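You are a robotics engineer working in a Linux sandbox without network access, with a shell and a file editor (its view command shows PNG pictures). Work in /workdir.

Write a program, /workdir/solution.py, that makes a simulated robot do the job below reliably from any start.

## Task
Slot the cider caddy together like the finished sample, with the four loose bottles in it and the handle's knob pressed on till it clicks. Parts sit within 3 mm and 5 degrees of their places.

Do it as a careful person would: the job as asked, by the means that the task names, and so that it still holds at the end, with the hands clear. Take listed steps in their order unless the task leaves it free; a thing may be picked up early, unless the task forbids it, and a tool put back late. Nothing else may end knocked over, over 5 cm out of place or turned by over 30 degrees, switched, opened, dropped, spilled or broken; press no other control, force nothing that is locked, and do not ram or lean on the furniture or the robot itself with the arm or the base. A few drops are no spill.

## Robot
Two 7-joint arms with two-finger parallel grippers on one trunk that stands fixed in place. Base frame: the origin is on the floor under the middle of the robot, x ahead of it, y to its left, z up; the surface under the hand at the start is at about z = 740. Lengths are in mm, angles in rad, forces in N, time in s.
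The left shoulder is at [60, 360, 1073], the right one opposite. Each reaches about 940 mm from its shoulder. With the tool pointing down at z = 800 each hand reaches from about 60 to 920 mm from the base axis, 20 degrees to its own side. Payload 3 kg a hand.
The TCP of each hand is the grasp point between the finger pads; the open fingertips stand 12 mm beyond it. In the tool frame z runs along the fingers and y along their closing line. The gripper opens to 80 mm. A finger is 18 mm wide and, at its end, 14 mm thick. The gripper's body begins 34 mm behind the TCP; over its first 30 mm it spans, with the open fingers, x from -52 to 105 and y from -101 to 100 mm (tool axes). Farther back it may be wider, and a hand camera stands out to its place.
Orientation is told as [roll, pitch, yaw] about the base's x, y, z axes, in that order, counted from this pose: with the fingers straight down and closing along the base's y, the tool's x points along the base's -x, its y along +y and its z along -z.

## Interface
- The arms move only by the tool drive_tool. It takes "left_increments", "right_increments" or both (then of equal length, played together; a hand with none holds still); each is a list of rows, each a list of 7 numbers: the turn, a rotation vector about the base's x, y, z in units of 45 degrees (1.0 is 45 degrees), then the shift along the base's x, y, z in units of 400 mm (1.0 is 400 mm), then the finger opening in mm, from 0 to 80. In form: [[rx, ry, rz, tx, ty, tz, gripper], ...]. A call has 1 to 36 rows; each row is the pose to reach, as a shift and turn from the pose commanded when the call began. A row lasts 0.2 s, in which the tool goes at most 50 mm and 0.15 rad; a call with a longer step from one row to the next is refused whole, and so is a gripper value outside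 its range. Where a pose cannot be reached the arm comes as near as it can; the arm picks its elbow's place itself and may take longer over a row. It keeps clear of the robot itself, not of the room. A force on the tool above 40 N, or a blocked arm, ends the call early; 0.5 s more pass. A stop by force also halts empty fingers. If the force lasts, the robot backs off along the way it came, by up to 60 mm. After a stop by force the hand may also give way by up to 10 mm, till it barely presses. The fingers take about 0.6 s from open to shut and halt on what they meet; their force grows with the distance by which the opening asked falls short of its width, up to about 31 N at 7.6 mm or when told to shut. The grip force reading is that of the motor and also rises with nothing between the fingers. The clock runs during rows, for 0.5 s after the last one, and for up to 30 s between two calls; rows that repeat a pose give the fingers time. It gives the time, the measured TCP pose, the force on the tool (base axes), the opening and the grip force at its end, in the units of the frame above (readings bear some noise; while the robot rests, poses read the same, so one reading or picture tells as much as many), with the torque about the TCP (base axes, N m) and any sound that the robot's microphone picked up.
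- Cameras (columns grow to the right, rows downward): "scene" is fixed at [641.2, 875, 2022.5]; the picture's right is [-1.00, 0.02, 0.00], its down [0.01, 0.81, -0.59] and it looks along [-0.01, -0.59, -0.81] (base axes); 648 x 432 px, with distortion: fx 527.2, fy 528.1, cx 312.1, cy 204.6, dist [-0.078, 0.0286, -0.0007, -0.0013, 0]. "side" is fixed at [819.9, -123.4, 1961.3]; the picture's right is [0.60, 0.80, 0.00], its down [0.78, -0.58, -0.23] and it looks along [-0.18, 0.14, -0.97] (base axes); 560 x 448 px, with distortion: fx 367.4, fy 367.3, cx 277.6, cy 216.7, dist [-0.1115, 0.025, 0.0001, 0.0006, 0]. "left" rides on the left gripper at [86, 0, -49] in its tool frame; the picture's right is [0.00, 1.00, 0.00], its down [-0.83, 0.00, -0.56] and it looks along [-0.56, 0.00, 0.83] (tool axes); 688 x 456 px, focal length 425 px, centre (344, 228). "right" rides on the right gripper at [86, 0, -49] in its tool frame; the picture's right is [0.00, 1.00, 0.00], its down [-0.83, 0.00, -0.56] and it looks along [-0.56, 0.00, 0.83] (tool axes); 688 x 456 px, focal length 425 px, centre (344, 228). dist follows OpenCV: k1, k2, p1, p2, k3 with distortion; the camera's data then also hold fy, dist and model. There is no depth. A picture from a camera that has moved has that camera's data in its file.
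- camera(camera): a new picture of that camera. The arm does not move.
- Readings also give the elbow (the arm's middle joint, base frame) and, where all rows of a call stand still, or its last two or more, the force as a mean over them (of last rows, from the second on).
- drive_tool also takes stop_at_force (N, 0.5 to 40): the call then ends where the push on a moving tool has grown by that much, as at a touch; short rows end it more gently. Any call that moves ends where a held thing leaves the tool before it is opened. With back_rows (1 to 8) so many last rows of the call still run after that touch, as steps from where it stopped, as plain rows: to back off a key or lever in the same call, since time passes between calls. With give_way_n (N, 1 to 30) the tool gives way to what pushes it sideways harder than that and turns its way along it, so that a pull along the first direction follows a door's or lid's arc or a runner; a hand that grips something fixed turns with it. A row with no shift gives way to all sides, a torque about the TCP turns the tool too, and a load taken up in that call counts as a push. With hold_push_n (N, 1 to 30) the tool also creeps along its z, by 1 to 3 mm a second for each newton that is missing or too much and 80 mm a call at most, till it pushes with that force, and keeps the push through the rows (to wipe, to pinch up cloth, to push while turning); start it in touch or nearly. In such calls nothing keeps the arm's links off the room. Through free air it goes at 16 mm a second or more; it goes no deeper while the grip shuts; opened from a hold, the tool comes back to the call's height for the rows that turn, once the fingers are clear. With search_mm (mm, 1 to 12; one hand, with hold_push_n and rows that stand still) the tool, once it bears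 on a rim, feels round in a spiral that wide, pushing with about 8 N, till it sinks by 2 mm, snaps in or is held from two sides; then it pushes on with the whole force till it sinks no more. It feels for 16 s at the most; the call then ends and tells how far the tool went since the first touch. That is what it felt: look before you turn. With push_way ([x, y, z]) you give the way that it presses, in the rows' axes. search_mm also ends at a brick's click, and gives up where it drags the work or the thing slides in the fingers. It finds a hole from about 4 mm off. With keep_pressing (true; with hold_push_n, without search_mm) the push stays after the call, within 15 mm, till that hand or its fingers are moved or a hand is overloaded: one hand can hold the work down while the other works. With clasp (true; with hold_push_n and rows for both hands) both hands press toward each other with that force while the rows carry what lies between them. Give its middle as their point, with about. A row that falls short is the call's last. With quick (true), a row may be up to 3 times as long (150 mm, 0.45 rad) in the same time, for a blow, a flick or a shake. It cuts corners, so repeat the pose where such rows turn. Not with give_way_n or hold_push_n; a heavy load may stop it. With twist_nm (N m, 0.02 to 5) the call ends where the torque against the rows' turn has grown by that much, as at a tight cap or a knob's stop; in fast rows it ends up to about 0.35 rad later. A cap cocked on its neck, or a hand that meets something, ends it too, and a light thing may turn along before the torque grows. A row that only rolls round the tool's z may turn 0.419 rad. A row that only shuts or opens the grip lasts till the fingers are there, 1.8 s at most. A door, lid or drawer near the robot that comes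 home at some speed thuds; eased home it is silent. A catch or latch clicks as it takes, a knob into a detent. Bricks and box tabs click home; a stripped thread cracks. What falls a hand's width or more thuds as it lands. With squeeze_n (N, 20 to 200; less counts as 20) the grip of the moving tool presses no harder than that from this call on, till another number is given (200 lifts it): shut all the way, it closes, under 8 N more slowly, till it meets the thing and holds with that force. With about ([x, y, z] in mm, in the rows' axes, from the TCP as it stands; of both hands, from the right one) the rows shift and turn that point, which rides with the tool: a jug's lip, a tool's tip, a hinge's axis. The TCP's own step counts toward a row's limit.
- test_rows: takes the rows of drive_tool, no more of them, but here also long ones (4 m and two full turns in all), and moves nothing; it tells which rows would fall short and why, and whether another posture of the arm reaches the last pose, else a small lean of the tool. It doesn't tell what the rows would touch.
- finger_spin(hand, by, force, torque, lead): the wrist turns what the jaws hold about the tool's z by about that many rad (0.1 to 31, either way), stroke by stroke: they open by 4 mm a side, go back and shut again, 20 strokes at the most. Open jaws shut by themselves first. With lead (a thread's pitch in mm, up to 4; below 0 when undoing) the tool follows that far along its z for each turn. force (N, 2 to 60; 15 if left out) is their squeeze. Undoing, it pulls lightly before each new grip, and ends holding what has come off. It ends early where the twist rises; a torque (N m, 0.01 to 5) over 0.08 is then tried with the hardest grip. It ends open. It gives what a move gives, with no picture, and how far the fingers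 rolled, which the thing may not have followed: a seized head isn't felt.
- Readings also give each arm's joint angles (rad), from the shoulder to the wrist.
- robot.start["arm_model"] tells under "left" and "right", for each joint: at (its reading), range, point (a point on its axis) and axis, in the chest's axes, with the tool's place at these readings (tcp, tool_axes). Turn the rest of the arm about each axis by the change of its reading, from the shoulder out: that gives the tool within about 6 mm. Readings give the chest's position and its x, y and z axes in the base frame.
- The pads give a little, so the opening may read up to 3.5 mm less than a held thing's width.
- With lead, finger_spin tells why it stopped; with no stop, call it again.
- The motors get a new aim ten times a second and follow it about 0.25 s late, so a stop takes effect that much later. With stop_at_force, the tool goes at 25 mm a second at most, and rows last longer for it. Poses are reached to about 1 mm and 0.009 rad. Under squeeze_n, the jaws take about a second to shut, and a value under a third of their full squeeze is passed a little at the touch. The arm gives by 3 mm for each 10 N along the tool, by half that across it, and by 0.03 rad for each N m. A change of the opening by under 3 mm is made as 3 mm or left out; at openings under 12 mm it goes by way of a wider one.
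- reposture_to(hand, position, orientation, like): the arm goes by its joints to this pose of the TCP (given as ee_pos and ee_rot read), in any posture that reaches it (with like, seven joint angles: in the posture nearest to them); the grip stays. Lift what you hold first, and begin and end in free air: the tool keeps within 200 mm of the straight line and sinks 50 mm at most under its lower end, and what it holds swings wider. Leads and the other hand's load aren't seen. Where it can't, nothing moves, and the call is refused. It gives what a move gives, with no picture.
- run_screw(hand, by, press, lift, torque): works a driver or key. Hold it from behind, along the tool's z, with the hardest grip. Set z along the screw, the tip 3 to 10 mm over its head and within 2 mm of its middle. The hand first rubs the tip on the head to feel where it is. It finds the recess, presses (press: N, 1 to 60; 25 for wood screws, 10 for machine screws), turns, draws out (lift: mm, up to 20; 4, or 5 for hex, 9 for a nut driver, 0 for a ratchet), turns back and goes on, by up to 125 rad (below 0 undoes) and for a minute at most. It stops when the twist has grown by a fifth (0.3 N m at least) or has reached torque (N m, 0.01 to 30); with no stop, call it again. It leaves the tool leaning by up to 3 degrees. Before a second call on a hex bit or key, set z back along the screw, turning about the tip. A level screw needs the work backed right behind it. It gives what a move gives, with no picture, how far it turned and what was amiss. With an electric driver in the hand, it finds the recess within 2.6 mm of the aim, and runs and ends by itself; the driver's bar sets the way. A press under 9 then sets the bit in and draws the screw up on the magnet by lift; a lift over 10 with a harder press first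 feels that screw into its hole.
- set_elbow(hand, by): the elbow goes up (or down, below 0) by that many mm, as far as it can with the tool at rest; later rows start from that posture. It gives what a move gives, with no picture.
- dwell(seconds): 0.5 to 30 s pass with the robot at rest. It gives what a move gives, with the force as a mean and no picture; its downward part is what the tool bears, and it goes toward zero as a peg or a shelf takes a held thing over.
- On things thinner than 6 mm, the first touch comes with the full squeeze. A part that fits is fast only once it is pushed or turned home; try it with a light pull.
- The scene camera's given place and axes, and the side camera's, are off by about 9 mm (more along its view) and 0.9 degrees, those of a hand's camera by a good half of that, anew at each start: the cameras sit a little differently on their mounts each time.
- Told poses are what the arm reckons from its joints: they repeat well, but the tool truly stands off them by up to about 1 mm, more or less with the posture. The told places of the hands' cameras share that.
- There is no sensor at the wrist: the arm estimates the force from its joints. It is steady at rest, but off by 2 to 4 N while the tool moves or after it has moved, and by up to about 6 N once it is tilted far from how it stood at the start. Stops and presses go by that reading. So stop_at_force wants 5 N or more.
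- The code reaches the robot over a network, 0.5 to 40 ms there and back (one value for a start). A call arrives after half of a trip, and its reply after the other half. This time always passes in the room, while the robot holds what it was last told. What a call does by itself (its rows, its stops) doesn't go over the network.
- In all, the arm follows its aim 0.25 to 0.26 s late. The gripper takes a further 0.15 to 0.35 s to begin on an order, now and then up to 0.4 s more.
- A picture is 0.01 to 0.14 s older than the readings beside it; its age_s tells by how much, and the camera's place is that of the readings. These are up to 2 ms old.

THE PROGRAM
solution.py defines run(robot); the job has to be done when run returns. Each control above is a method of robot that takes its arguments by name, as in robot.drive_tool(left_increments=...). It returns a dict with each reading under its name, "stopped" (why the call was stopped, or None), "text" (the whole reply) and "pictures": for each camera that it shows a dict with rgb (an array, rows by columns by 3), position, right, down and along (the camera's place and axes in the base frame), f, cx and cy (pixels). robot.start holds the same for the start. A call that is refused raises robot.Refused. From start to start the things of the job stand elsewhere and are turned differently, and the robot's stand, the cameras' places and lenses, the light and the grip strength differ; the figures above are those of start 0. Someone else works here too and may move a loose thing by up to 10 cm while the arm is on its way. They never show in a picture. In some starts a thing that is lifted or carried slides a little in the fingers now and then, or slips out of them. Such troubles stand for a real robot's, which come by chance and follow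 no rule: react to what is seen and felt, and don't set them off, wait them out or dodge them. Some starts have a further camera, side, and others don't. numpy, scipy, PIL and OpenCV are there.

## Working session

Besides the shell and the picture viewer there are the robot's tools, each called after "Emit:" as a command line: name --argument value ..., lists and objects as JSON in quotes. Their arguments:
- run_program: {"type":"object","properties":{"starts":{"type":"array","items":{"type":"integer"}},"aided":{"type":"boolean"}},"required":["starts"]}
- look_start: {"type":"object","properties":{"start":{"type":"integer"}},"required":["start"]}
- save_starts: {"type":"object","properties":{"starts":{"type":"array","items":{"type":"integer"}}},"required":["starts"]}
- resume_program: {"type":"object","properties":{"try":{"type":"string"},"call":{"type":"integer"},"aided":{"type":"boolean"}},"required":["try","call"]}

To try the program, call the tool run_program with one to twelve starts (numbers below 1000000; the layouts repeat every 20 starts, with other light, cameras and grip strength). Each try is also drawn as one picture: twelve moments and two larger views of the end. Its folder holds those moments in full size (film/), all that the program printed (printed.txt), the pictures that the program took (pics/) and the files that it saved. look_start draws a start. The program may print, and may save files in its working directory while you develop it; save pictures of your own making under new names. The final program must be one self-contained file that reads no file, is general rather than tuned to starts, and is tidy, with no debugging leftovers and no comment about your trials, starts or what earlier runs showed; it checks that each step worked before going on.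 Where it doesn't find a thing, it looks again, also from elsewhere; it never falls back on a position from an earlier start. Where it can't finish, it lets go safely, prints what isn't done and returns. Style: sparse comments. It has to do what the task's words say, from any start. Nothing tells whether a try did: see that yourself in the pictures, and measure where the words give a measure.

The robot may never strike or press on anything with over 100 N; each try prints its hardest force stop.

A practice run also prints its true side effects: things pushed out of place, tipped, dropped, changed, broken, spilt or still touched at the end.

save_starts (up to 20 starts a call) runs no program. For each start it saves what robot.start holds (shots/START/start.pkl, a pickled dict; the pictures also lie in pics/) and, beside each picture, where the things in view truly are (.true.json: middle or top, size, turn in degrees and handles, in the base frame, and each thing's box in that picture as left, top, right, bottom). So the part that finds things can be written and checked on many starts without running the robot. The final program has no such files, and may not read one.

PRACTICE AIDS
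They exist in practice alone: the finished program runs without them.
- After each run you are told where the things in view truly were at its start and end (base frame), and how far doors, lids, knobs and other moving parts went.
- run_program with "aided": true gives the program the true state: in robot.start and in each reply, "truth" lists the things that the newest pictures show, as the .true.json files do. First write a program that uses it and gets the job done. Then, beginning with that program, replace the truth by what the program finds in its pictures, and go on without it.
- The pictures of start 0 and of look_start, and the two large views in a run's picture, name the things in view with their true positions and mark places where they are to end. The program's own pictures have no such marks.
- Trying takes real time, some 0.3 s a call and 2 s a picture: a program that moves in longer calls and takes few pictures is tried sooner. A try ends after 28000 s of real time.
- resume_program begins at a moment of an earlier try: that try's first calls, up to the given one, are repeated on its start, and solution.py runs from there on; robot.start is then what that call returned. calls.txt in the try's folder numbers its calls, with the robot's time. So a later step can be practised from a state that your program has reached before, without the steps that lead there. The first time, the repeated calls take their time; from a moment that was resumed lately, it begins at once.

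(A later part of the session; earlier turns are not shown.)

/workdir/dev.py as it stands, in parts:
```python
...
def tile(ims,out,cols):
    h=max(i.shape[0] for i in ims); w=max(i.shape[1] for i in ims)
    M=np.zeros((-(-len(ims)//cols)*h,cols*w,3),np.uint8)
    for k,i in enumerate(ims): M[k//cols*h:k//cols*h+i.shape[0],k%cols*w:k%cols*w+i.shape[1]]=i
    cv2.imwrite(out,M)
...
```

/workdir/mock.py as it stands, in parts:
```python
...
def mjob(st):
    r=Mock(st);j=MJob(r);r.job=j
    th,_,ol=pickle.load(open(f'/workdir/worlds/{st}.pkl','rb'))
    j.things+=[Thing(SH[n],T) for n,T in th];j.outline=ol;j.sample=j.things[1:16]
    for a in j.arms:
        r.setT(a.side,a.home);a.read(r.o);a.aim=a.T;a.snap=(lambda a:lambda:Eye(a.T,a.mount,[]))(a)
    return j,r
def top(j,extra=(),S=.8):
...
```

```bash
cd /workdir; cat src/c0_colour.py src/c_vision.py src/d_search.py src/f_bench.py src/z_note.py
```

```text
def ramp(x, zero, one):
    return np.clip((x - zero) / (one - zero), 0, 1)


def classify(rgb):
    """For each pixel how well it suits each colour of the kit, with the table taken as grey."""
    logs = np.log(rgb + 6)
    red, blue, light = logs[..., 0] - logs[..., 1], logs[..., 2] - logs[..., 1], logs[..., 1]
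    white = np.array([0.03, -0.11, 5.0])
    for spread_ in (0.12, 0.06):
        table = (np.hypot(red - white[0], blue - white[1]) < spread_) & (light > 4.1) & (light < 5.5)
        if table.mean() > 0.03:
            white = np.array([np.median(c[table][::7]) for c in (red, blue, light)], np.float32)
    cast = ramp(light, 5.58, 5.35)
    red, blue, light = red - white[0] * cast, blue - white[1] * cast, light - white[2]
    chroma, hue = np.hypot(red, blue), np.degrees(np.arctan2(blue, red))
    out = np.zeros(rgb.shape[:2] + (6,), np.float32)
    out[..., GREY] = ramp(chroma, 0.19, 0.11) * ramp(light, -1.1, -0.6)
    out[..., WOOD] = ramp(chroma, 0.12, 0.2) * ramp(hue, -82, -74) * ramp(hue, -38, -48) * ramp(light, -1.7, -0.9)
    out[..., BLUE] = ramp(0.55 * blue - 0.8 * red, 0.12, 0.25)
    out[..., GREEN] = ramp(chroma, 0.2, 0.35) * ramp(hue, -135, -120) * ramp(hue, -82, -89)
    out[..., BROWN] = ramp(red, 0.06, 0.18) * np.maximum(ramp(hue, -72, -60) * ramp(light, -0.4, -0.85), ramp(hue, -48, -40))
    out[..., GOLD] = ramp(chroma, 0.14, 0.25) * ramp(hue, -100, -92) * ramp(hue, -66, -74)
    return out


# ---------------------------------------------------------------- seeing

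class Thing:
    def __init__(self, shape, T):
        self.shape, self.T = shape, T

    @property
    def name(self):
        return self.shape.name

    @property
    def p(self):
        return self.T[:3, 3]

    @property
    def middle(self):
        return apply(self.T, self.shape.middle)

    def distance(self, points):
        return self.shape.distance(apply(inv(self.T), points))


def fingers(shape, tool, width):
    return [Thing(shape, tool @ at(yaw=yaw) @ at(y=width / 2)) for yaw in (0, 180)]


class Mount:
    """How a camera truly sits against its told place."""

    def __init__(self):
        self.T = np.eye(4)


class Eye:
    """A hand's camera with the tool at some pose; hands are the parts of the robot that it may see."""

    def __init__(self, tool, mount, hands):
        self.told, self.mount, self.slack, self.hands = tool @ LENS, mount, np.eye(4), hands
        self.f, self.centre, self.size = np.array([425.0, 425.0]), np.array([343.5, 227.5]), np.array([688, 456])

    @property
    def T(self):
        return self.told @ self.mount.T @ self.slack

    def project(self, points):
        q = apply(inv(self.T), points)
        return q[..., :2] / np.maximum(q[..., 2:], 1.0) * self.f + self.centre

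    def rays(self, pixels):
        flat = (np.asarray(pixels, float) - self.centre) / self.f
        return np.concatenate([flat, np.ones_like(flat[..., :1])], -1) @ self.T[:3, :3].T

    def inside(self, pixels, rim=2):
        return np.all((pixels > rim) & (pixels < self.size - 1 - rim), -1)

    def faces(self, thing):
        q = apply(inv(self.T), thing.middle)
        return np.all(np.abs(q[:2]) < (q[2] + 2 * thing.shape.radius) * self.size / 2 / self.f + thing.shape.radius)

    def cover(self, things, grow=0):
        """The pixels that these things take up."""
        mask = np.zeros(self.size[::-1], np.uint8)
        for thing in things:
            corners = apply(thing.T, thing.shape.corners)
            pixels = self.project(corners)
            if ((corners - self.T[:3, 3]) @ self.T[:3, 2]).min() > 10 and self.inside(pixels, -100).any():
                for patch in np.split(np.round(pixels).astype(np.int32), thing.shape.cuts):
                    cv2.fillPoly(mask, [patch], 1)
        return cv2.dilate(mask, np.ones((2 * grow + 1, 2 * grow + 1), np.uint8)) > 0

    def first(self, points, things, short=1.0):
        """For each point the index of the nearest thing in front of it, or -1."""
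        eye = self.T[:3, 3]
        best, index = np.full(len(points), np.inf), np.full(len(points), -1)
        length = norm(points - eye, axis=1)
        ways = (points - eye) / length[:, None]
        for k, thing in enumerate(things):
            to = thing.middle - eye
            near = np.flatnonzero((norm(np.cross(ways, to), axis=1) < thing.shape.radius) & (ways @ to - thing.shape.radius < length))
            if len(near):
                back = inv(thing.T)
                t = thing.shape.entry(apply(back, eye), apply(back, points[near]), short)
                closer = t < best[near]
                best[near[closer]], index[near[closer]] = t[closer], k
        return index


class View(Eye):
    def __init__(self, picture, tool, mount, hands):
        axes = Rotation.from_matrix(np.array([picture["right"], picture["down"], picture["along"]]).T).as_matrix()
        super().__init__(pose(tool[:3, 3], axes @ LENS[:3, :3].T), mount, hands)
        self.smooth = cv2.GaussianBlur(picture["rgb"].astype(np.float32), (0, 0), 0.6)
        self.classes = classify(self.smooth)
        self.f = np.array([picture["f"], picture.get("fy", picture["f"])])
        self.centre = np.array([picture["cx"], picture["cy"]]) - 0.5
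        self.size = np.array(self.smooth.shape[1::-1])


def sample(image, pixels):
    flat = pixels.reshape(-1, 2).astype(np.float32)
    padded = np.resize(flat, (-(-len(flat) // 256), 256, 2))
    layers = [cv2.remap(np.ascontiguousarray(image[..., k:k + 4]), padded, None, cv2.INTER_LINEAR,
                        borderMode=cv2.BORDER_REPLICATE).reshape(padded.size // 2, -1) for k in range(0, image.shape[2], 4)]
    return np.hstack(layers)[:len(flat)].reshape(*pixels.shape[:-1], -1)


class Edges:
    """The edge points of a thing that a view should show, and where the picture has them."""

    def __init__(self, view, thing, others, reach):
        shape, self.view, self.thing = thing.shape, view, thing
        eye = apply(inv(thing.T), view.T[:3, 3])
        ways = unit(eye - shape.points)
        face1, face2 = np.sum(ways * shape.n1, 1), np.sum(ways * shape.n2, 1)
        rim = (face1 > 0) != (face2 > 0)
        world = apply(thing.T, shape.points)
        pixels = view.project(world)
        ahead = (world - view.T[:3, 3]) @ view.T[:3, 2] > 30
        index = np.flatnonzero((rim | (shape.crease & (np.minimum(face1, face2) > 0.1))) & ahead & view.inside(pixels, 4))
        if len(index):
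            lifted = shape.points[index] + 0.4 * unit(shape.n1[index] + shape.n2[index])
            index = index[view.first(apply(thing.T, lifted), [thing] + others + view.hands) < 0]
        along = view.project(apply(thing.T, shape.points[index] + 0.5 * shape.tangents[index])) - pixels[index]
        keep = norm(along, axis=1) > 0.1
        index, along = index[keep], unit(along[keep])
        self.index, self.points, self.count = index, shape.points[index], len(index)
        self.rim = rim[index]
        if not self.count:
            self.normals, self.targets, self.weights = np.zeros((0, 2)), np.zeros((0, 2)), np.zeros(0)
            return
        pixels, normals = pixels[index], along[:, ::-1] * [1, -1]
        outward = view.project(apply(thing.T, self.points + 0.5 * (shape.n1 + shape.n2)[index])) - pixels
        normals *= np.where(np.sum(outward * normals, 1) < 0, -1, 1)[:, None]
        self.normals = normals
        self.match(pixels, along, shape.colours[index], reach)

    def match(self, pixels, along, colours, reach):
        offsets = np.arange(-reach - 3, reach + 3.1, 0.5)
        line = pixels[:, None] + offsets[:, None] * self.normals[:, None]
        profile = np.mean([sample(self.view.smooth, line + k * along[:, None]) for k in (-1.5, 0, 1.5)], 0)
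        rows = np.arange(self.count)
        own = sample(self.view.classes, line)[rows, :, colours]
        slope = norm(profile[:, 2:] - profile[:, :-2], axis=2)
        level = np.sqrt(profile[:, 6:-6].mean(2) / 128 + 0.15)
        left, here, right = slope[:, 4:-6], slope[:, 5:-5], slope[:, 6:-4]
        inner, outer = np.maximum(own[:, 1:-11], own[:, 3:-9]), own[:, 11:-1]
        likely = np.where(self.rim[:, None], (self.thing.shape.sheen + inner) * (1.3 - outer), 0.03 + np.minimum(inner, outer))
        strength = np.minimum(here / level, 25) * likely * ((here >= left) & (here > right))
        offsets = offsets[6:-6]
        pick = np.argmax(strength * np.exp(-0.5 * (offsets / (0.7 * reach)) ** 2), 1)
        a, b, c = left[rows, pick], here[rows, pick], right[rows, pick]
        offset = offsets[pick] + 0.25 * np.clip((a - c) / np.minimum(a - 2 * b + c, -1e-6), -1, 1)
        self.targets = pixels + offset[:, None] * self.normals
        self.weights = np.clip((strength[rows, pick] - 2.0) / 8, 0, 1) * np.where(self.rim, 1.0, 0.5)

    def residuals(self):
        return np.sum((self.view.project(apply(self.thing.T, self.points)) - self.targets) * self.normals, 1)

    def slopes(self):
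        """How the residuals change with a step of the thing and with a step of the camera."""
        to_camera = inv(self.view.T) @ self.thing.T
        q = apply(to_camera, self.points)
        n = self.normals * self.view.f
        g = np.c_[n, -np.sum(n * q[:, :2], 1) / q[:, 2]] / q[:, 2:]
        local = g @ to_camera[:3, :3]
        return np.c_[local, np.cross(self.points, local)], -np.c_[g, np.cross(q, g)]


def spread(shift, tilt=None, z=None, yaw=None):
    degrees = [tilt, tilt, tilt if yaw is None else yaw]
    return np.r_[shift, shift, shift if z is None else z, rad(degrees)]


def carried(A):
    """Turns a small step of a frame into the step of a frame that stands at A in it."""
    R = A[:3, :3].T
    return np.block([[R, -R @ np.cross(np.eye(3), A[:3, 3])], [np.zeros((3, 3)), R]])


def fit(free, views, others=(), reaches=(8, 5, 3, 2), groups=(), mounts=(), slack=None):
    """Moves the things in free (thing: spread of its pose) till their edges lie on those of the views.

    A group (things, frame, spread) also moves as one; slack (view: spread) lets single pictures shift.
    Returns for each thing the share of its outline that was found and the number of outline points.
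    """
    spreads = {**free, **{mount: spread(6, 0.6, 9) for mount in mounts}, **(slack or {}), **{k: g[2] for k, g in enumerate(groups)}}
    for view in slack or ():
        view.slack = np.eye(4)
    place = {owner: slice(6 * k, 6 * k + 6) for k, owner in enumerate(spreads)}
    stiffness = np.concatenate(list(spreads.values())) ** -2.0
    total = np.zeros(len(stiffness))
    links = {thing: [(thing, np.eye(6))] + [(k, carried(inv(frame) @ thing.T))
                                            for k, (members, frame, _) in enumerate(groups) if thing in members] for thing in free}
    scene = list(free) + [o for o in others if o not in free]
    for reach in reaches:
        sets = [Edges(view, thing, [o for o in scene if o is not thing], reach) for view in views for thing in free if view.faces(thing)]
        sets = [e for e in sets if e.count]
        for scale in (0.5 * reach, 0.3 * reach, max(0.15 * reach, 0.5)):
            H, b = np.diag(stiffness), stiffness * total
            for e in sets:
                r = e.residuals()
                w = e.weights / (1 + (r / scale) ** 2) ** 2 / max(scale, 1.0) ** 2 * min(1.0, 100 / e.count)
                by_thing, by_camera = e.slopes()
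                parts = [(place[owner], by_thing @ A) for owner, A in links[e.thing]]
                parts += [(place[owner], by_camera) for owner in (e.view.mount, e.view) if owner in place]
                for i, Ji in parts:
                    b[i] += Ji.T @ (w * r)
                    for j, Jj in parts:
                        H[i, j] += Ji.T @ (w[:, None] * Jj)
            step = -np.linalg.solve(H, b)
            total += step
            for k, (members, frame, _) in enumerate(groups):
                change = nudged(frame, step[place[k]]) @ inv(frame)
                for thing in members:
                    thing.T = trued(change @ thing.T)
            for owner in (*free, *mounts):
                owner.T = nudged(owner.T, step[place[owner]])
            for view in slack or ():
                view.slack = nudged(view.slack, step[place[view]])
    quality = {}
    for thing in free:
        found = [((np.abs(e.residuals()) < 1.2) & (e.weights > 0.1))[e.rim] for e in sets if e.thing is thing]
        found = np.concatenate(found) if found else np.zeros(0)
        quality[thing] = (found.mean() if len(found) else 0.0, len(found))
    return quality


# ---------------------------------------------------------------- searching

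ROOM = (370, 1120), (-680, 680)
RESTING = spread(15, 0.3, 0.5, 8)


class Template:
    """Points in and round some parts (shape, pose) as they rest, sorted by height and colour."""

    def __init__(self, parts, period=180, lowest=2.0, play=spread(0.01, 0.01)):
        self.parts, self.period, self.play = parts, period, play
        things = [Thing(shape, T) for shape, T in parts]
        points = np.concatenate([apply(t.T, t.shape.hull) for t in things])
        low, high = points.min(0), points.max(0)
        self.reach = norm(points[:, :2], axis=1).max() + 15
        self.layers = []
        random = np.random.default_rng(0)
        foot = max(low[2] + 2, lowest)
        for z in np.linspace(foot, high[2] - 2.5, int(np.clip((high[2] - foot) / 6, 2, 7))):
            grid = np.stack(np.meshgrid(*(np.arange(low[k] - 12, high[k] + 12, 1.5) for k in (0, 1)), [z]), -1).reshape(-1, 3)
            solids = [(solid.colour, solid.distance(apply(inv(t.T), grid))) for t in things for solid in t.shape.solids]
            nearest = np.min([d for _, d in solids], 0)
            for colour in {c for c, _ in solids}:
                own = np.min([d for c, d in solids if c == colour], 0)
                inner, outer = grid[(own < -1) & (own > -14), :2], grid[(own < 11) & (nearest > 5), :2]
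                if len(inner) > 8:
                    self.layers.append((z, colour, *(random.permutation(p)[:40] for p in (inner, outer))))


def standing(shape):
    return Template([(shape, at())], 0 if shape.round else 180, {BOTTLE: 80, PEG: 20, FLOOR: 20}.get(shape, 6))


def unexplained(views, known):
    return [{None: (~view.cover(list(known) + view.hands, 2)).astype(np.float32)} for view in views]


def evidence(views, known, z, colour, xs, ys):
    """How much the views agree that this colour lies at each cell of a level plane."""
    plane = np.array([[xs[1] - xs[0], 0, xs[0]], [0, ys[1] - ys[0], ys[0]], [0, 0, z], [0, 0, 1]])
    sums = np.zeros((len(ys), len(xs), 2), np.float32)
    for view, free in zip(views, known):
        K = np.array([[view.f[0], 0, view.centre[0]], [0, view.f[1], view.centre[1]], [0, 0, 1]])
        H = K @ (inv(view.T) @ plane)[:3]
        if colour not in free:
            free[colour] = cv2.merge([(view.classes[..., colour] - view.classes[..., GREY]) * free[None], free[None]])
        ahead = H[2, 0] * np.arange(len(xs)) + H[2, 1] * np.arange(len(ys))[:, None] + H[2, 2] > 30
        sums += ahead[..., None] * cv2.warpPerspective(free[colour], H, (len(xs), len(ys)), flags=cv2.INTER_LINEAR | cv2.WARP_INVERSE_MAP)
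    return sums[..., 0] / (sums[..., 1] + 0.5)


def search(template, views, known, area=ROOM, count=4, cell=3.0):
    """The likeliest places (score, pose on the table) of a template, leaving out what the known things explain."""
    rim = int(template.reach / cell) + 1
    xs, ys = (np.arange(low - rim * cell, high + rim * cell, cell) for low, high in area)
    free = unexplained(views, known)
    maps = [evidence(views, free, TABLE + z, colour, xs, ys) for z, colour, _, _ in template.layers]
    rows, columns = len(ys) - 2 * rim, len(xs) - 2 * rim
    best, best_yaw = np.full((rows, columns), -9, np.float32), np.zeros((rows, columns))
    for yaw in np.arange(0, template.period or 1, np.clip(500 / template.reach, 4, 15)):
        R, score = at(yaw=yaw)[:2, :2], np.zeros((rows, columns), np.float32)
        for layer, (_, _, inner, outer) in zip(maps, template.layers):
            for points, weight in ((inner, 1.0), (outer, -0.4)):
                part = np.zeros_like(score)
                for i, j in np.round(points @ R.T / cell).astype(int) + rim:
                    part += layer[j:j + rows, i:i + columns]
                score += part * np.float32(weight / max(len(points), 1) / len(maps))
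        best_yaw[score > best] = yaw
        best = np.maximum(best, score)
    peaks = np.argwhere((best == ndimage.maximum_filter(best, 11)) & (best > 0.1))
    peaks = sorted(peaks, key=lambda cell_: -best[tuple(cell_)])[:count]
    return [(best[j, i], at(xs[i + rim], ys[j + rim], TABLE, best_yaw[j, i])) for j, i in peaks]


def table_outline(views, known):
    """The table top as a convex polygon."""
    xs, ys = np.arange(300, 1300, 4.0), np.arange(-800, 800, 4.0)
    grey = evidence(views, unexplained(views, known), TABLE, GOLD, xs, ys) < -0.45
    labels, _ = ndimage.label(ndimage.binary_opening(grey, iterations=4))
    rows, columns = np.nonzero(labels == np.argmax(np.bincount(labels.ravel())[1:]) + 1)
    return cv2.convexHull(np.c_[xs[columns], ys[rows]].astype(np.float32))[:, 0]


# ---------------------------------------------------------------- the table and what stands on it

ASSEMBLED = (
    [(FLOOR, at())] + [(END, at(s * END_X, 0, 0, 90)) for s in (1, -1)] + [(RAIL, at(0, s * RAIL_Y, RAIL_Z)) for s in (1, -1)]
    + [(LOWER, at(z=BOARD_TOP)), (UPPER, at(z=BOARD_TOP, yaw=90))] + [(PEG, at(s * PEG_X, 0, 3, 90)) for s in (1, -1)]
    + [(BOTTLE, at(s * CELL, t * CELL, BOARD_TOP)) for s in (1, -1) for t in (1, -1)]
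    + [(HANDLE, at(END_X + 22, 0, HOLE_Z) @ spin(Y, -90)), (KNOB, at(-END_X - 6.1, 0, HOLE_Z) @ spin(Y, -90))])
STOPS = [((560, 450), 0, 75, 480), ((660, 430), 60, 58, 500), ((820, 470), 0, 55, 520), ((760, 430), -70, 62, 500),
         ((900, 220), -25, 62, 470), ((820, 60), -15, 55, 520), ((560, 60), 0, 75, 480), ((620, 0), -90, 55, 500),
         ((500, 250), -165, 66, 480)]
MORE_STOPS = [((520, 480), 110, 65, 470), ((640, 560), 30, 70, 470), ((880, 420), 15, 70, 430), ((760, 250), 0, 80, 450),
              ((540, 250), -60, 70, 460)]
FIXED = spread(0.01, 0.01)
SLACK = spread(0.5, 0.05)


def racked(divider):
    return [(RACK, at()), (divider, at(0, -55, 8)), (RAIL, at(z=8)), (END, at(0, 55, 8))]


def merit(quality, things):
    """The share of these things' outlines that was found; thin evidence counts for less."""
    return sum(quality[t][0] * quality[t][1] for t in things) / (sum(quality[t][1] for t in things) + 12)


class Bench:
    def __init__(self, robot):
        self.things = []
        self.arms = self.left, self.right = Arm(robot, "left", self.things), Arm(robot, "right", self.things)
        self.left.other, self.right.other = self.right, self.left
        self.sample, self.outline = [], None

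    def loose(self, shape):
        return [t for t in self.things if t.shape is shape and t not in self.sample]

    def tour(self, stops):
        views = []
        for arm in self.arms:
            arm.other.park()
            for (x, y), yaw, elevation, distance in stops:
                try:
                    arm.travel(viewpoint((x, y * arm.sign, TABLE), yaw * arm.sign, elevation, distance), 80)
                except NoWay:
                    continue
                views.append(arm.snap())
            arm.park()
        return views

    def best_match(self, templates, views, area=ROOM, count=3, but=()):
        """Searches for the templates; returns (merit, things) of the likeliest place."""
        known = [t for t in self.things if t not in but]
        places = [(score, template, T) for template in templates for score, T in search(template, views, known, area, count)]
        places.sort(key=lambda place: -place[0])
        best = 0.0, 0.0, []
        for score, template, T in places[:count]:
            if score < places[0][0] - 0.2:
                break
            for yaw in (0, 90) if template.parts[0][0] is PEG else (0,):
                things = [Thing(shape, T @ at(yaw=yaw) @ local) for shape, local in template.parts]
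                seen = [t for t in things if len(things) < 5 or t.shape in (END, RAIL)]
                quality = fit({t: template.play for t in seen}, views, known + things, (12, 7, 4, 2), [(things, T, RESTING)])
                if not any(a.shape is b.shape and norm(a.middle - b.middle) < 20 for a in things for b in known):
                    best = max(best, (merit(quality, seen) + score, merit(quality, seen), things), key=lambda b: b[0])
        return best[1:]

    def calibrate(self, views, reaches):
        things = [t for shape in (FLOOR, END, RAIL, HOLDER) for t in self.loose(shape)]
        free = {t: RESTING if t.shape in (FLOOR, HOLDER) else spread(3, 2, 0.5) for t in things}
        return fit(free, views, self.things, reaches, mounts=[arm.mount for arm in self.arms], slack={v: SLACK for v in views})

    def survey(self):
        """Finds every part, and learns from them how the two cameras sit."""
        for arm in self.arms:
            arm.move(shifted(arm.T, Z * max(0, 1100 - arm.T[2, 3])))
        views = self.tour(STOPS)
        spare = [MORE_STOPS]
        places = search(Template([(FLOOR, at())], lowest=20), views, [])
        self.things += [Thing(FLOOR, T) for _, T in places[:1]]
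        if not self.things or merit(self.calibrate(views, (18, 12, 8, 5, 3, 2)), self.things) < 0.5:
            raise Trouble("the caddy's floor was not found")
        self.sample = self.best_match([Template(ASSEMBLED, lowest=40)], views)[1]
        self.things += self.sample
        wanted = [("rack", [Template(racked(divider), 360, 16, spread(1, 1.5, 0.3))]) for divider in (LOWER, UPPER)]
        wanted += [("peg holder", [Template([(HOLDER, at())], lowest=12)]),
                   ("handle", [Template([(REST, at()), (HANDLE, at(93.5, 0, 24) @ spin(Y, -90))], 360, 18, spread(2, 1, 2))])]
        wanted += [(shape.name, [standing(shape)]) for shape in (BOTTLE,) * 4 + (PEG, PEG, KNOB)]
        for name, templates in wanted:
            share, things = self.best_match(templates, views)
            if share < 0.4 and spare:
                views += self.tour(spare.pop())
                share, things = self.best_match(templates, views)
            if share < 0.3:
                raise Trouble(f"a {name} was not found")
            self.things += things
        self.sort_dividers(views)
        self.outline = table_outline(views, self.things)
        for arm in self.arms:
            close = []
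            for _ in range(3):
                close.append(self.glance(arm, self.loose(FLOOR), 230, unlike=close))
            views += close
            arm.park()
        self.calibrate(views, (4, 2, 2))

    def sort_dividers(self, views):
        """Tells the two dividers apart by where their slots open."""
        pair = self.loose(LOWER) + self.loose(UPPER)
        shares = []
        for divider in pair:
            trials = [Thing(shape, divider.T) for shape in (LOWER, UPPER)]
            others = [t for t in self.things if t is not divider]
            lower, upper = (fit({t: spread(1, 1)}, views, others, (2,))[t][0] for t in trials)
            shares.append(lower - upper)
        for divider, shape in zip(pair if shares[0] > shares[1] else pair[::-1], (LOWER, UPPER)):
            divider.shape = shape

    def outlooks(self, arm, focus, distance, facing=None, unlike=(), keep_off=()):
        """Tool poses from which this arm's camera shows the things in focus well, the best first."""
        points = np.concatenate([apply(t.T, t.shape.hull[::max(1, len(t.shape.hull) // 24)]) for t in focus])
        target = (points.min(0) + points.max(0)) / 2
        poses = [viewpoint(target, yaw, elevation, distance * farther)
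                 for yaw in range(-180, 180, 20) for elevation in (32, 46, 60, 76) for farther in (1, 1.3, 1.7)]
        q, cost = arm.chain.solve(poses)
        for k, T in enumerate(poses):
            eye = T @ LENS
            cost[k] += 1.5 * (norm(eye[:3, 3] - target) / distance - 1) + gap(arm.T, T)[0] / 1000 + abs(arm.chain.twist(T) - arm.chain.twist(arm.T)) / 300
            cost[k] += sum(4 * ramp(eye[:3, 2] @ view.T[:3, 2], 0.4, 1) for view in unlike)
            cost[k] += 0 if facing is None else 2.5 * (1 - abs(eye[:3, 2] @ facing))
        things = [t for t in self.things if t is not arm.held]
        others = [t for t in things if t not in focus] + arm.other.body()[:3]
        good = []
        for k in np.argsort(cost)[:np.isfinite(cost).sum()]:
            if len(good) > 2 and cost[k] > sorted(good)[2][0]:
                break
            eye = Eye(poses[k], arm.mount, fingers(BLIND, poses[k], 80))
            seen = np.mean(eye.inside(eye.project(points), 10) & (eye.first(points, others + eye.hands, 3) < 0))
            if len(good) > 2 and cost[k] + 6 * (1 - seen) > sorted(good)[2][0]:
                continue
            if (seen > 0.3 and arm.room(poses[k], things, 80, q=q[k], limit=36) > 35 and arm.apart(poses[k], q[k], 80) > 50
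                    and all(arm.apart(poses[k], q[k], 80, their=state) > 50 for state in keep_off)):
                good.append((cost[k] + 6 * (1 - seen), k))
        return [poses[k] for _, k in sorted(good)]

    def approach(self, arm, focus, distance, **wishes):
        for T in self.outlooks(arm, focus, distance, **wishes):
            try:
                return arm.travel(T, 80)
            except NoWay:
                continue
        raise NoWay(f"the {arm.side} camera cannot get a view of the {focus[0].name}")

    def glance(self, arm, focus, distance, **wishes):
        self.approach(arm, focus, distance, **wishes)
        return arm.snap()


def note(*words):
    with np.printoptions(precision=2, suppress=True):
        print(*[np.array(w, float) if isinstance(w, tuple) else w for w in words], flush=True, file=NOTE_FILE[0])


NOTE_FILE = [None]
```

```bash
cd /workdir; cat mock.py t.py sum.sh hooks.py exp.py bexp.sh mkres.py ev.py; cat dev.py
```

```text
from dev import *
import traceback
class Mock:
    class Refused(Exception): pass
    def __init__(s,st):
        s.start=pickle.load(open(f'/workdir/shots/{st}/start.pkl','rb'));s.o={k:v for k,v in s.start.items() if k.startswith(('left','right'))};s.n=0;s.t=0;s.cmd={}
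    def setT(s,h,T):
        s.o[h+'_ee_pos']=T[:3,3].copy();s.o[h+'_ee_rot']=Rotation.from_matrix(T[:3,:3]@DOWN).as_euler('xyz')
        s.o[h+'_joint angles']=getattr(s.job,h).chain.solve([T])[0][0]
    def drive_tool(s,**k):
        s.n+=1
        for h in('left','right'):
            r=k.get(h+'_increments')
            if r:
                a=getattr(s.job,h);s.t+=len(r)*.2+.5;r=r[-1];T=pose(a.aim[:3,3]+np.array(r[3:6])*400,turn(np.array(r[:3])*np.pi/4)@a.aim[:3,:3]);s.setT(h,T)
                s.o[h+'_width']=r[6] if r[6]>0 else s.job.want*(a.held is not None or a.width>0 and a.opening==0 and np.abs(r[:6]).max()<1e-6)
        return dict(s.o,stopped=None,text='click')
    def test_rows(s,**k): s.n+=1;return {'text':''}
    def set_elbow(s,**k): return dict(s.o,stopped=None,text='')
    def reposture_to(s,**k): return dict(s.o,stopped=None,text='')
class MJob(Job):
    def spot_check(s,thing,views): return 0,0
    def watch(s,*a,**k): return {t:(1,100) for t in s.things}
    def take_hold(s,plan): s.want=plan.grasp.width-1;return super().take_hold(plan)
    def sits(s,seat): return True
def mjob(st):
    r=Mock(st);j=MJob(r);r.job=j
    th,_,ol=pickle.load(open(f'/workdir/worlds/{st}.pkl','rb'))
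    j.things+=[Thing(SH[n],T) for n,T in th];j.outline=ol;j.sample=j.things[1:16]
    for a in j.arms:
        r.setT(a.side,a.home);a.read(r.o);a.aim=a.T;a.snap=(lambda a:lambda:Eye(a.T,a.mount,[]))(a)
    return j,r
def top(j,extra=(),S=.8):
    im=np.full((int(800*S),int(1400*S),3),255,np.uint8)
    px=lambda p:np.round(np.c_[(700-p[:,1])*S,(1150-p[:,0])*S]).astype(np.int32)
    cv2.polylines(im,[px(j.outline)],True,(0,0,0))
    ps=[(patch,t.shape.solids[0].colour) for t in j.things for patch in np.split(apply(t.T,t.shape.corners),t.shape.cuts)]
    for p,c in sorted(ps,key=lambda x:x[0][:,2].max()): cv2.fillPoly(im,[px(p)],PAL[min(c,5)].tolist())
    for p in extra:
        for q in px(p): cv2.circle(im,tuple(q.tolist()),1,(255,0,255),-1)
    return im
def why(e,n=3):
    tb=e.__traceback__
    while tb.tb_next: tb=tb.tb_next
    L=tb.tb_frame.f_locals
    if 'goal' not in L or not isinstance(L['self'],Arm): return
    a=L['self'];goal=L['goal'];print(a.T[:3,3],a.T[:3,2],goal[:3,3],goal[:3,2],a.chain.twist(a.T),a.chain.twist(goal))
    R=list(a.routes(goal))
    for route in [R[1],R[len(R)//2],R[-3]][:n]:
        path=[a.T]
        for T in route: path+=a.line(path[-1],T,18,7)
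        q,aw=a.chain.solve(path);print([T[:3,3].round() for T in route],''.join('.' if np.isfinite(x) else 'X' for x in aw))
        print(' '.join('%d'%a.room(T,a.obstacles(),L['width'],q=qq) for T,qq in zip(path,q)))
        print('apart',min(a.apart(T,qq,L['width']) for T,qq in zip(path,q)))
def endjob(run,st,tag='end'):
    import shutil
    th,_,ol=pickle.load(open(f'/workdir/runs/{run:03d}_start{st}/{tag}.pkl','rb'))
    j,r=mjob(st%20);del j.things[:];j.things+=[Thing(SH[n],T) for n,T in th];j.outline=ol;j.sample=j.things[1:16]
    j.floor=j.things[0];j.site=j.floor.T
    for s in j.seats:
        for t in j.loose(s.shape):
            if norm(t.middle-apply(j.floor.T@s.T,s.shape.middle))<6: s.thing=t;break
    return j,r
from mock import *
for s in map(int,sys.argv[1:]):
    j,r=mjob(s);t0=time.time()
    print('=====',s)
    try: j.build()
    except (Trouble,Stuck) as e: print("FAIL",e,[f.name for f in traceback.extract_tb(e.__traceback__)])
    print('cpu %.0f'%(time.time()-t0),'calls',r.n,'t %.0f'%r.t)
    cv2.imwrite(f'v/m{s}.png',top(j))
grep -v -E "^(grip|touch|pushed|placed|no touch|press|inspect|click|site cost|watch|spot)" | awk '/^fill/{printf "%s:%s:%s ",substr($2,1,3),substr($3=="divider"?$4:$3,1,1),($3=="divider"?$5:$4);next}/^shift/{printf "[>%s %s %.1f] ",$2,substr($(NF-1),1,1),$NF;next}/^no watcher/{printf "(nw) ";next}/^=====/{printf "\n#%s ",$2;next}{print}' | cut -c1-420


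import pickle as _pk
class _Log:
    def __init__(s,r): s._r=r; s.start=r.start; s.Refused=r.Refused; s.log=[('start',{},s._slim(r.start))]
    def _slim(s,o): return {k:(v if k!='pictures' else {c:{a:b for a,b in p.items() if a!='rgb'} for c,p in v.items()}) for k,v in o.items()}
    def __getattr__(s,n):
        def f(**k):
            try: o=getattr(s._r,n)(**k)
            except s.Refused as e:
                s.log.append((n,dict(k,why=str(e)),None)); raise
            s.log.append((n,k,s._slim(o))); return o
        return f
_run=run
def run(robot):
    r=_Log(robot)
    try: _run(r)
    finally: _pk.dump(r.log,open('log.pkl','wb'))
_SH={s.name:s for s in (FLOOR,END,RAIL,PEG,RACK,REST,LOWER,UPPER,HOLDER,KNOB,HANDLE,BOTTLE)}
def dump(b,tag):
    _pk.dump(([(t.name,t.T) for t in b.things],{a.side:a.mount.T for a in b.arms},b.outline),open(tag+'.pkl','wb'))
    r=b.left.robot
    _pk.dump(dict(calls=len(r.log)-1,start={k:r.start[k] for k in('arm_model','chest position','chest axes')}),open(tag+'.meta','wb'))
def restore(robot,state):
    (th,ms,ol),meta=state
    robot.start={**meta['start'],**robot.start}
    b=Job(robot);b.things+=[Thing(_SH[n],np.array(T)) for n,T in th];b.outline=np.array(ol,np.float32);b.sample=b.things[1:16]
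    for a in b.arms: a.mount.T=np.array(ms[a.side]);a.opening=round(a.width)
    b.floor=b.things[0];b.site=b.floor.T
    for s in b.seats:
        for t in b.loose(s.shape):
            if norm(t.middle-apply(b.floor.T@s.T,s.shape.middle))<6: s.thing=t;break
    return b
def run(robot):
    import pickle,time,traceback
    NOTE_FILE[0]=open('notes.txt','w')
    b=Job(robot)
    def dump(tag):
        pickle.dump(([(t.name,t.T) for t in b.things],{a.side:a.mount.T for a in b.arms},b.outline),open(tag+'.pkl','wb'))
    try:
        b.survey();dump('world')
        note('cpu',time.process_time(),len(robot.log))
        b.lay_floor()
        for seat in b.seats[:-1]:
            note('cpu',round(time.process_time()),len(robot.log))
            b.fill(seat)
    except Exception as e:
        print(repr(e),[f.name for f in traceback.extract_tb(e.__traceback__)],sum(s.thing is not None for s in b.seats))
    dump('end')
cd /workdir; cat src/*.py exp.py hooks.py > solution.py
import sys,pickle,glob,os,numpy as np
run,st,tag,exp=int(sys.argv[1]),int(sys.argv[2]),sys.argv[3],sys.argv[4]
d=f'/workdir/runs/{run:03d}_start{st}/'
w=pickle.load(open(d+tag+'.pkl','rb'))
if os.path.exists(d+tag+'.meta'): meta=pickle.load(open(d+tag+'.meta','rb'))
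else:
    log=pickle.load(open(d+'log.pkl','rb'));meta=dict(calls=len(log)-1,start={k:log[0][2][k] for k in('arm_model','chest position','chest axes')})
def plain(x):
    if isinstance(x,dict): return {k:plain(v) for k,v in x.items()}
    if isinstance(x,(list,tuple)): return [plain(v) for v in x]
    return x.tolist() if hasattr(x,'tolist') else x
src=''.join(open(f).read() for f in sorted(glob.glob('/workdir/src/*.py')))
open('/workdir/solution.py','w').write(src+'\nSTATE='+repr(plain((w,meta)))+'\n'+open(exp).read()+open('/workdir/hooks.py').read())
print('call',meta['calls'])
import glob,pickle,sys
for f in sorted(glob.glob('/workdir/runs/%s*/log.pkl'%(sys.argv[1] if len(sys.argv)>1 else ''))):
    log=pickle.load(open(f,'rb'));tag=f.split('/')[-2]
    for k,(n,kw,o) in enumerate(log):
        if not o: print(tag,k,n,kw.get('why'));continue
        if n=='test_rows' or n=='camera' or k==0: continue
        ex=[(x+' '+str(o[x]))[:110] for x in o if not x.startswith(('left_','right_','chest')) and 'joints allow' not in x and x not in('stopped','text','time_s','truth','pictures','arm_model') and 'changed by as much' not in str(o[x])]
        if ex: print(tag,k,n,ex)
import sys,os,glob,json,pickle,time
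_src=''.join(open(f).read() for f in sorted(glob.glob('/workdir/src/*.py')))
open('/tmp/built.py','w').write(_src)
exec(compile(_src,'/tmp/built.py','exec'))
np.set_printoptions(precision=2,suppress=True,linewidth=200)
CAM0=pose((86,0,-48.2),turn([-0.468,-0.468,1.5193]))
def toolof(p): return pose(p['position'],np.array([p['right'],p['down'],p['along']]).T)@inv(CAM0)
def truth_things(tr):
    out=[]
    for x in tr:
        n=x['name'];c=x['centre'];T=at(c[0],c[1],x['foot_top_z'][0],x['yaw'])
        if n=='caddy floor': out.append(Thing(FLOOR,T))
        elif n=='caddy end': out.append(Thing(END,T))
        elif n=='caddy rail':
            out.append(Thing(RAIL,T))
            out.append(Thing(RACK,at(c[0],c[1],740,x['yaw']+(0 if c[1]>[y for y in tr if y['name']=='caddy floor'][0]['centre'][1] else 180))))
        elif n=='caddy divider': out.append(Thing(UPPER if x['tilt']>90 else LOWER,T))
        elif n=='locking peg': out.append(Thing(PEG,T))
        elif n=='pear cider bottle': out.append(Thing(BOTTLE,T))
        elif n=='handle knob': out.append(Thing(KNOB,T))
        elif n=='key holder': out.append(Thing(HOLDER,T))
        elif n=='caddy handle':
            out.append(Thing(HANDLE,at(*c,x['yaw'])@spin(X,90)@at(z=-93.5)))
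            out.append(Thing(REST,at(c[0],c[1],740,x['yaw']-90)))
    return out
def truth(s): return truth_things(json.load(open(f'/workdir/shots/{s}/pics/000_scene.true.json'))['things'])
def overlay(view,things,S=2,reach=3,crop=None):
    im=cv2.resize(view.rgb[...,::-1].astype(np.uint8),None,fx=S,fy=S,interpolation=cv2.INTER_CUBIC)
    for t in things:
        e=Edges(view,t,[o for o in things if o is not t],reach)
        if not e.count: continue
        r=e.residuals()
        for q,a,w in zip(view.project(apply(t.T,e.points)),r,e.weights):
            cv2.circle(im,tuple(int(v) for v in (q+.5)*S*4-2),4,(0,255,0) if abs(a)<1.2 and w>.1 else (0,0,255),-1,cv2.LINE_AA,2)
    return im
def tile(ims,out,cols):
    h=max(i.shape[0] for i in ims); w=max(i.shape[1] for i in ims)
    M=np.zeros((-(-len(ims)//cols)*h,cols*w,3),np.uint8)
    for k,i in enumerate(ims): M[k//cols*h:k//cols*h+i.shape[0],k%cols*w:k%cols*w+i.shape[1]]=i
    cv2.imwrite(out,M)
def faces(shape,things,views,reach=3,fold=(0,1),thr=0.12,minw=6):
    keys={};rows=[]
    lathe=isinstance(shape.solids[0],Lathe)
    def key(p,n):
        p=p.copy();n=n.copy()
        if lathe:
            r=np.hypot(*p[:2]);n=np.array([(n[:2]@p[:2])/r,0,n[2]]);p=np.array([r,0,p[2]])
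        for a in fold:
            if p[a]<0: p[a]*=-1;n[a]*=-1
        n=np.round(n,2)+0.
        k=(tuple(n.tolist()),round(float(n@p)*2)/2 if np.abs(n).max()>.99 else ('z',int(p[2]//(10 if lathe else 25))*(10 if lathe else 25)))
        return keys.setdefault(k,len(keys))
    for v in views:
        for t in things:
            if t.shape is not shape: continue
            e=Edges(v,t,[o for o in things if o is not t],reach)
            if not e.count: continue
            r=e.residuals();J=e.slopes()[0][:,:3]
            for i,k in enumerate(e.index):
                n1,n2=shape.n1[k],shape.n2[k]
                if e.weights[i]<.2: continue
                if n1@n2>.95: c=[J[i]@n1/2,J[i]@n2/2]
                else: c=J[i]@np.linalg.pinv(np.array([n1,n2]))
                rows.append((key(shape.points[k],n1),key(shape.points[k],n2),c[0],c[1],r[i],e.weights[i]))
    A=np.zeros((len(rows),len(keys)));r=np.array([x[4] for x in rows]);w0=np.array([x[5] for x in rows])
    for i,x in enumerate(rows): A[i,x[0]]+=x[2];A[i,x[1]]+=x[3]
    d=np.zeros(len(keys))
    for s in (3,2,1,.7,.5,.5):
        w=w0/(1+((r+A@d)/s)**2);H=A.T@(w[:,None]*A)+np.eye(len(keys))*.5;d=-np.linalg.solve(H,A.T@(w*r))
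    sd=np.sqrt(np.diag(np.linalg.inv(H)))
    print('==',shape.name)
    for k,i in sorted(keys.items(),key=lambda x:str(x[0])):
        if abs(d[i])>thr and sd[i]<1/np.sqrt(minw): print('  ',k,'%+.2f +-%.2f'%(d[i],sd[i]*.5))
def readings(o,h): return pose(o[h+'_ee_pos'],Rotation.from_euler('xyz',o[h+'_ee_rot']).as_matrix()@DOWN)
def load(run):
    d=glob.glob(f'/workdir/runs/{run:03d}_*')[0];log=pickle.load(open(d+'/log.pkl','rb'))
    files=[f for f in sorted(glob.glob(d+'/pics/*.png'),key=lambda f:int(os.path.basename(f).split('_')[0])) if '/000_' not in f];out=[];k=0
    for n,kw,o in log:
        if o and 'left_ee_pos' in o: last=o
        if n=='camera':
            h=kw['camera'];p=dict(o['pictures'][h]);p['rgb']=cv2.imread(files[k])[...,::-1].copy();p['file']=os.path.basename(files[k]);k+=1
            p['hand']=h;p['o']=last;p['truth']=o.get('truth');out.append(p)
    return log,out
def loads(run,start):
    d=glob.glob(f'/workdir/runs/{run:03d}_start{start}')[0];log=pickle.load(open(d+'/log.pkl','rb'))
    files=[f for f in sorted(glob.glob(d+'/pics/*.png'),key=lambda f:int(os.path.basename(f).split('_')[0])) if '/000_' not in f];out=[];k=0
    for n,kw,o in log:
        if o and 'left_ee_pos' in o: last=o
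        if n=='camera':
            h=kw['camera'];p=dict(o['pictures'][h]);p['rgb']=cv2.imread(files[k])[...,::-1].copy();p['file']=os.path.basename(files[k]);k+=1
            p['hand']=h;p['o']=last;p['truth']=o.get('truth');out.append(p)
    return log,out
def survey(s):
    log,pics=loads(5 if s<3 else 6,s);m={'left':Mount(),'right':Mount()}
    return [mkview(p,m[p['hand']]) for p in pics],m,pics
PAL=np.array([(128,128,128),(130,200,240),(255,80,0),(0,200,0),(20,40,140),(0,255,255)],np.float32)
def paint(c): return np.clip((c@PAL)/np.maximum(c.sum(2,keepdims=True),1),0,255).astype(np.uint8)
SH={s.name:s for s in (FLOOR,END,RAIL,PEG,RACK,REST,LOWER,UPPER,HOLDER,KNOB,HANDLE,BOTTLE)}
def solved(s):
    vs,m,pics=survey(s);th,ms,sl=pickle.load(open('/workdir/res.pkl','rb'))[s]
    for h in m: m[h].T=ms[h]
    for v,a in zip(vs,sl): v.slack=a
    return vs,m,[Thing(SH[n],T) for n,T in th]
def around(im,view,p,r,S):
    c=(view.project(p)*S).astype(int);im=cv2.copyMakeBorder(im,r,r,r,r,0);c=np.clip(c,0,np.array(im.shape[1::-1])-2*r)
    return im[c[1]:c[1]+2*r,c[0]:c[0]+2*r]

def mkview(p,mount):
    h=p['hand'];o='left' if h=='right' else 'right';T=readings(p['o'],h);U=readings(p['o'],o)
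    v=View(p,T,mount,fingers(BLIND,T,p['o'][h+'_width'])+[Thing(PALM,U)]+fingers(FINGER,U,p['o'][o+'_width']));v.rgb=p['rgb'];v.tool=T;v.file=p['file'];return v
class End(BaseException): pass
class Replay:
    class Refused(Exception): pass
    def __init__(s,run,start,stop=None):
        s.log,pics=loads(run,start);s.pics=iter(pics);s.k=0;s.start=s.log[0][2];s.stop=stop;s.file=None
    def __getattr__(s,n):
        def f(**kw):
            s.k+=1
            if s.k>=len(s.log) or s.k==s.stop: raise End(f'log ends at {s.k}')
            m,_,o=s.log[s.k]
            if m!=n: raise End(f'diverged at {s.k}: {n} vs {m}')
            if o is None: raise s.Refused('x')
            if n=='camera':
                p=next(s.pics);s.file=p['file'];return {'pictures':{kw['camera']:p}}
            return o
        return f
def world(run,s):
    th,ms,ol=pickle.load(open(f'/workdir/runs/{run:03d}_start{s}/world.pkl','rb'));m={h:Mount() for h in ms}
    for h in m: m[h].T=ms[h]
    log,pics=loads(run,s)
    return [mkview(p,m[p['hand']]) for p in pics],[Thing(SH[n],T) for n,T in th],m
def faces_multi(shape,data,**k):
    # merge starts by giving faces() per-view thing lists
    import types
    keys={};rows=[];lathe=shape.round;fold=k.get('fold',(0,1));bz=k.get('bz',10 if lathe else 25)
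    def key(p,n):
        p=p.copy();n=n.copy()
        if lathe:
            r=np.hypot(*p[:2]);n=np.array([(n[:2]@p[:2])/r,0,n[2]]);p=np.array([r,0,p[2]])
        for a in fold:
            if p[a]<0: p[a]*=-1;n[a]*=-1
        n=np.round(n,1 if lathe else 2)+0.
        kk=(tuple(n.tolist()),round(float(n@p)*2)/2 if np.abs(n).max()>.99 and not (lathe and n[0]) else ('z',int(p[2]//bz)*bz))
        return keys.setdefault(kk,len(keys))
    for views,things,free in data:
      for v in views:
        for t in free:
            if t.shape is not shape or not v.faces(t): continue
            e=Edges(v,t,[o for o in things if o is not t],3)
            if not e.count: continue
            r=e.residuals();J=e.slopes()[0][:,:3]
            for i,k_ in enumerate(e.index):
                n1,n2=shape.n1[k_],shape.n2[k_]
                if e.weights[i]<.2: continue
                c=[J[i]@n1/2,J[i]@n2/2] if n1@n2>.95 else J[i]@np.linalg.pinv(np.array([n1,n2]))
                rows.append((key(shape.points[k_],n1),key(shape.points[k_],n2),c[0],c[1],r[i],e.weights[i]))
    A=np.zeros((len(rows),len(keys)));r=np.array([x[4] for x in rows]);w0=np.array([x[5] for x in rows])
    for i,x in enumerate(rows): A[i,x[0]]+=x[2];A[i,x[1]]+=x[3]
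    d=np.zeros(len(keys))
    for s in (3,2,1,.7,.5,.5):
        w=w0/(1+((r+A@d)/s)**2);H=A.T@(w[:,None]*A)+np.eye(len(keys))*.5;d=-np.linalg.solve(H,A.T@(w*r))
    sd=np.sqrt(np.diag(np.linalg.inv(H)))
    print('==',shape.name,'; '.join(f"{k_[0]} {k_[1]} {d[i]:+.1f}" for k_,i in sorted(keys.items(),key=lambda x:str(x[0])) if abs(d[i])>.2 and sd[i]<.3))
```

View /workdir/start0/pics/000_scene.png

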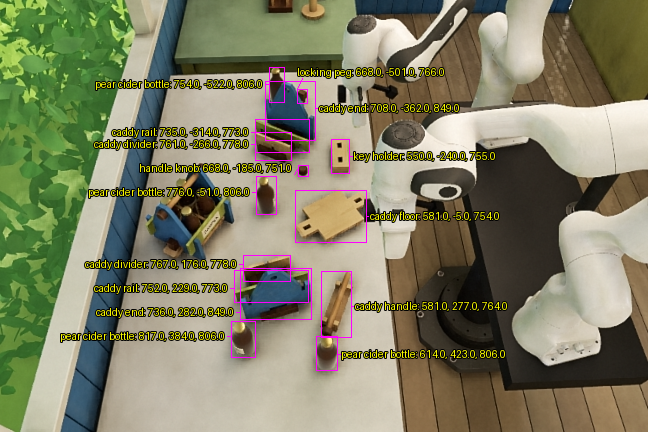

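```bash
cd /workdir; ls runs runs/012_start14 v | head -100; cat e1.py; cat ek.py
```

```text
runs:
002_start0
003_start1
004_start0
005_start0
005_start1
005_start2
006_start10
006_start11
006_start3
006_start4
006_start5
006_start6
006_start7
006_start8
006_start9
007_start17
008_start12
008_start13
008_start14
008_start15
008_start16
008_start17
008_start18
008_start19
009_start0
010_start3
011_start3
012_start0
012_start13
012_start14
012_start3
013_start14
014_start13

runs/012_start14:
calls.txt
end.pkl
film
film.png
log.pkl
notes.txt
pics
printed.txt
solution.py
world.pkl

v:
a.png
b.png
c.png
lay.png
m.png
m0.png
m1.png
m10.png
m11.png
m12.png
m13.png
m14.png
m15.png
m16.png
m17.png
m18.png
m19.png
m2.png
m3.png
m4.png
m5.png
m6.png
m7.png
m8.png
m9.png
def run(robot):
    NOTE_FILE[0]=open('notes.txt','w')
    b=Job(robot);th=[Thing(_SH[n],np.array(T)) for n,T in WORLD];b.things+=th
    for arm in b.arms: arm.move(shifted(arm.T, Z * max(0, 1100 - arm.T[2, 3])))
    b.park(*b.arms)
    for shape,arm,p in ((HOLDER,b.right,(0,0,22)),(REST,b.left,(55,0,18))):
        t=[t for t in th if t.shape is shape][0]
        T=t.T@hand_pose(p,0,0,PAD)
        if abs(wrap(yaw_of(T)-arm.chain.bearing(T)))>90: T=T@at(yaw=180)
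        arm.travel(backed(T,60),75);arm.move(T,speed=6);arm.grip(0);print(arm.width,arm.force)
        print(arm.feel(np.array([-20.,0,0]),12,2),arm.force,arm.T[:3,3]-T[:3,3]);arm.snap()
        arm.grip(75);arm.move(backed(arm.T,80));arm.snap();arm.park()
    t=[t for t in th if t.shape is RACK and t.p[1]<0][0];arm=b.right
    T=t.T@hand_pose((-68,-28,16),0,0,PAD)
    if abs(wrap(yaw_of(T)-arm.chain.bearing(T)))>90: T=t.T@hand_pose((68,-28,16),180,0,PAD)
    T=hand_pose(T[:3,3],yaw_of(T)+90,0)@at()
    print(arm.room(T,th,0))
def run(robot):
    import traceback
    NOTE_FILE[0]=open('notes.txt','w')
    b=restore(robot,STATE)
    seat=b.seats[-1];knob=b.loose(KNOB)[0];handle=b.seats[-2].thing
    plan=b.plan(knob,b.goal(seat),b.way(seat));arm=plan.arm;note(arm.side,plan.cost,plan.grasp.T)
    b.pick(knob,plan)
    arm.travel(b.tool_for(arm,seat,plan.put,b.way(seat)[0]))
    b.send_watcher(arm,seat,plan.put)
    b.line_up(arm,seat,plan.put,0)
    arm.move(b.tool_for(arm,seat,plan.put,b.way(seat)[1]),speed=5)
    b.line_up(arm,seat,plan.put,1)
    o=arm.other;ax=-handle.T[:3,2]
    face=handle.p
    T=hand_pose(face+ax*(9.5+8),heading(b.floor.T)+180,0,PAD)
    o.travel(shifted(T,60*Z),0);o.settle(T);o.snap()
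    o.settle(shifted(T,-ax*7.7));o.snap();arm.snap()
    note('f0',o.force@ax,arm.force@ax,ax)
    dump(b,'pre')
    note('feel',arm.feel(ax*25,6,1.5),(arm.held.p-b.goal(seat)[:3,3])@ax,o.force@ax,arm.force@ax)
    for k in range(16):
        A,B=shifted(arm.aim,ax*0.9),shifted(o.aim,-ax*0.35)
        r=arm.call('drive_tool',**{arm.side+'_increments':arm.rows([A]*3),o.side+'_increments':o.rows([B]*3)});arm.aim,o.aim=A,B
        note(k,round((arm.held.p-b.goal(seat)[:3,3])@ax,2),round((o.T[:3,3]-face)@ax-9.5,2),o.force,arm.force,arm.width,r['stopped'],[(k_,v) for k_,v in r.items() if not k_.startswith(('left','right','chest','time','text','truth','pict','stopped'))])
        if r['stopped'] or 'click' in r['text'] or -arm.force@ax>33: note(r['text'][-300:]);break
    arm.snap();o.snap()
    b.let_go(arm);o.move(shifted(o.T,ax*10),speed=4);o.move(shifted(o.T,Z*50))
    seat.thing=knob
    b.watch(arm,[arm.snap(),o.snap()],{knob:spread(4,3,3),handle:spread(3,1,3)})
    note(b.error(seat),b.error(b.seats[-2]),inv(handle.T)@knob.T)
```

```bash
cd /workdir; cat > t6.py <<'E'
from mock import *
ims=[]
for s in map(int,sys.argv[1:]):
    j,r=mjob(s);im=top(j,S=.55);cv2.putText(im,str(s),(10,30),0,1,(0,0,0),2);ims.append(im[:,40:-40])
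tile(ims,'v/a.png',2)
E
python3 t6.py 13 9 15 17 1 0; cat mkworlds.py
```

```text
from dev import *
for s in range(1,12):
    vs,m,th=solved(s)
    print(s,[t.name[:3] for t in th])
    pickle.dump(([(t.name,t.T) for t in th],None,table_outline(vs,th)),open(f'worlds/{s}.pkl','wb'))
```

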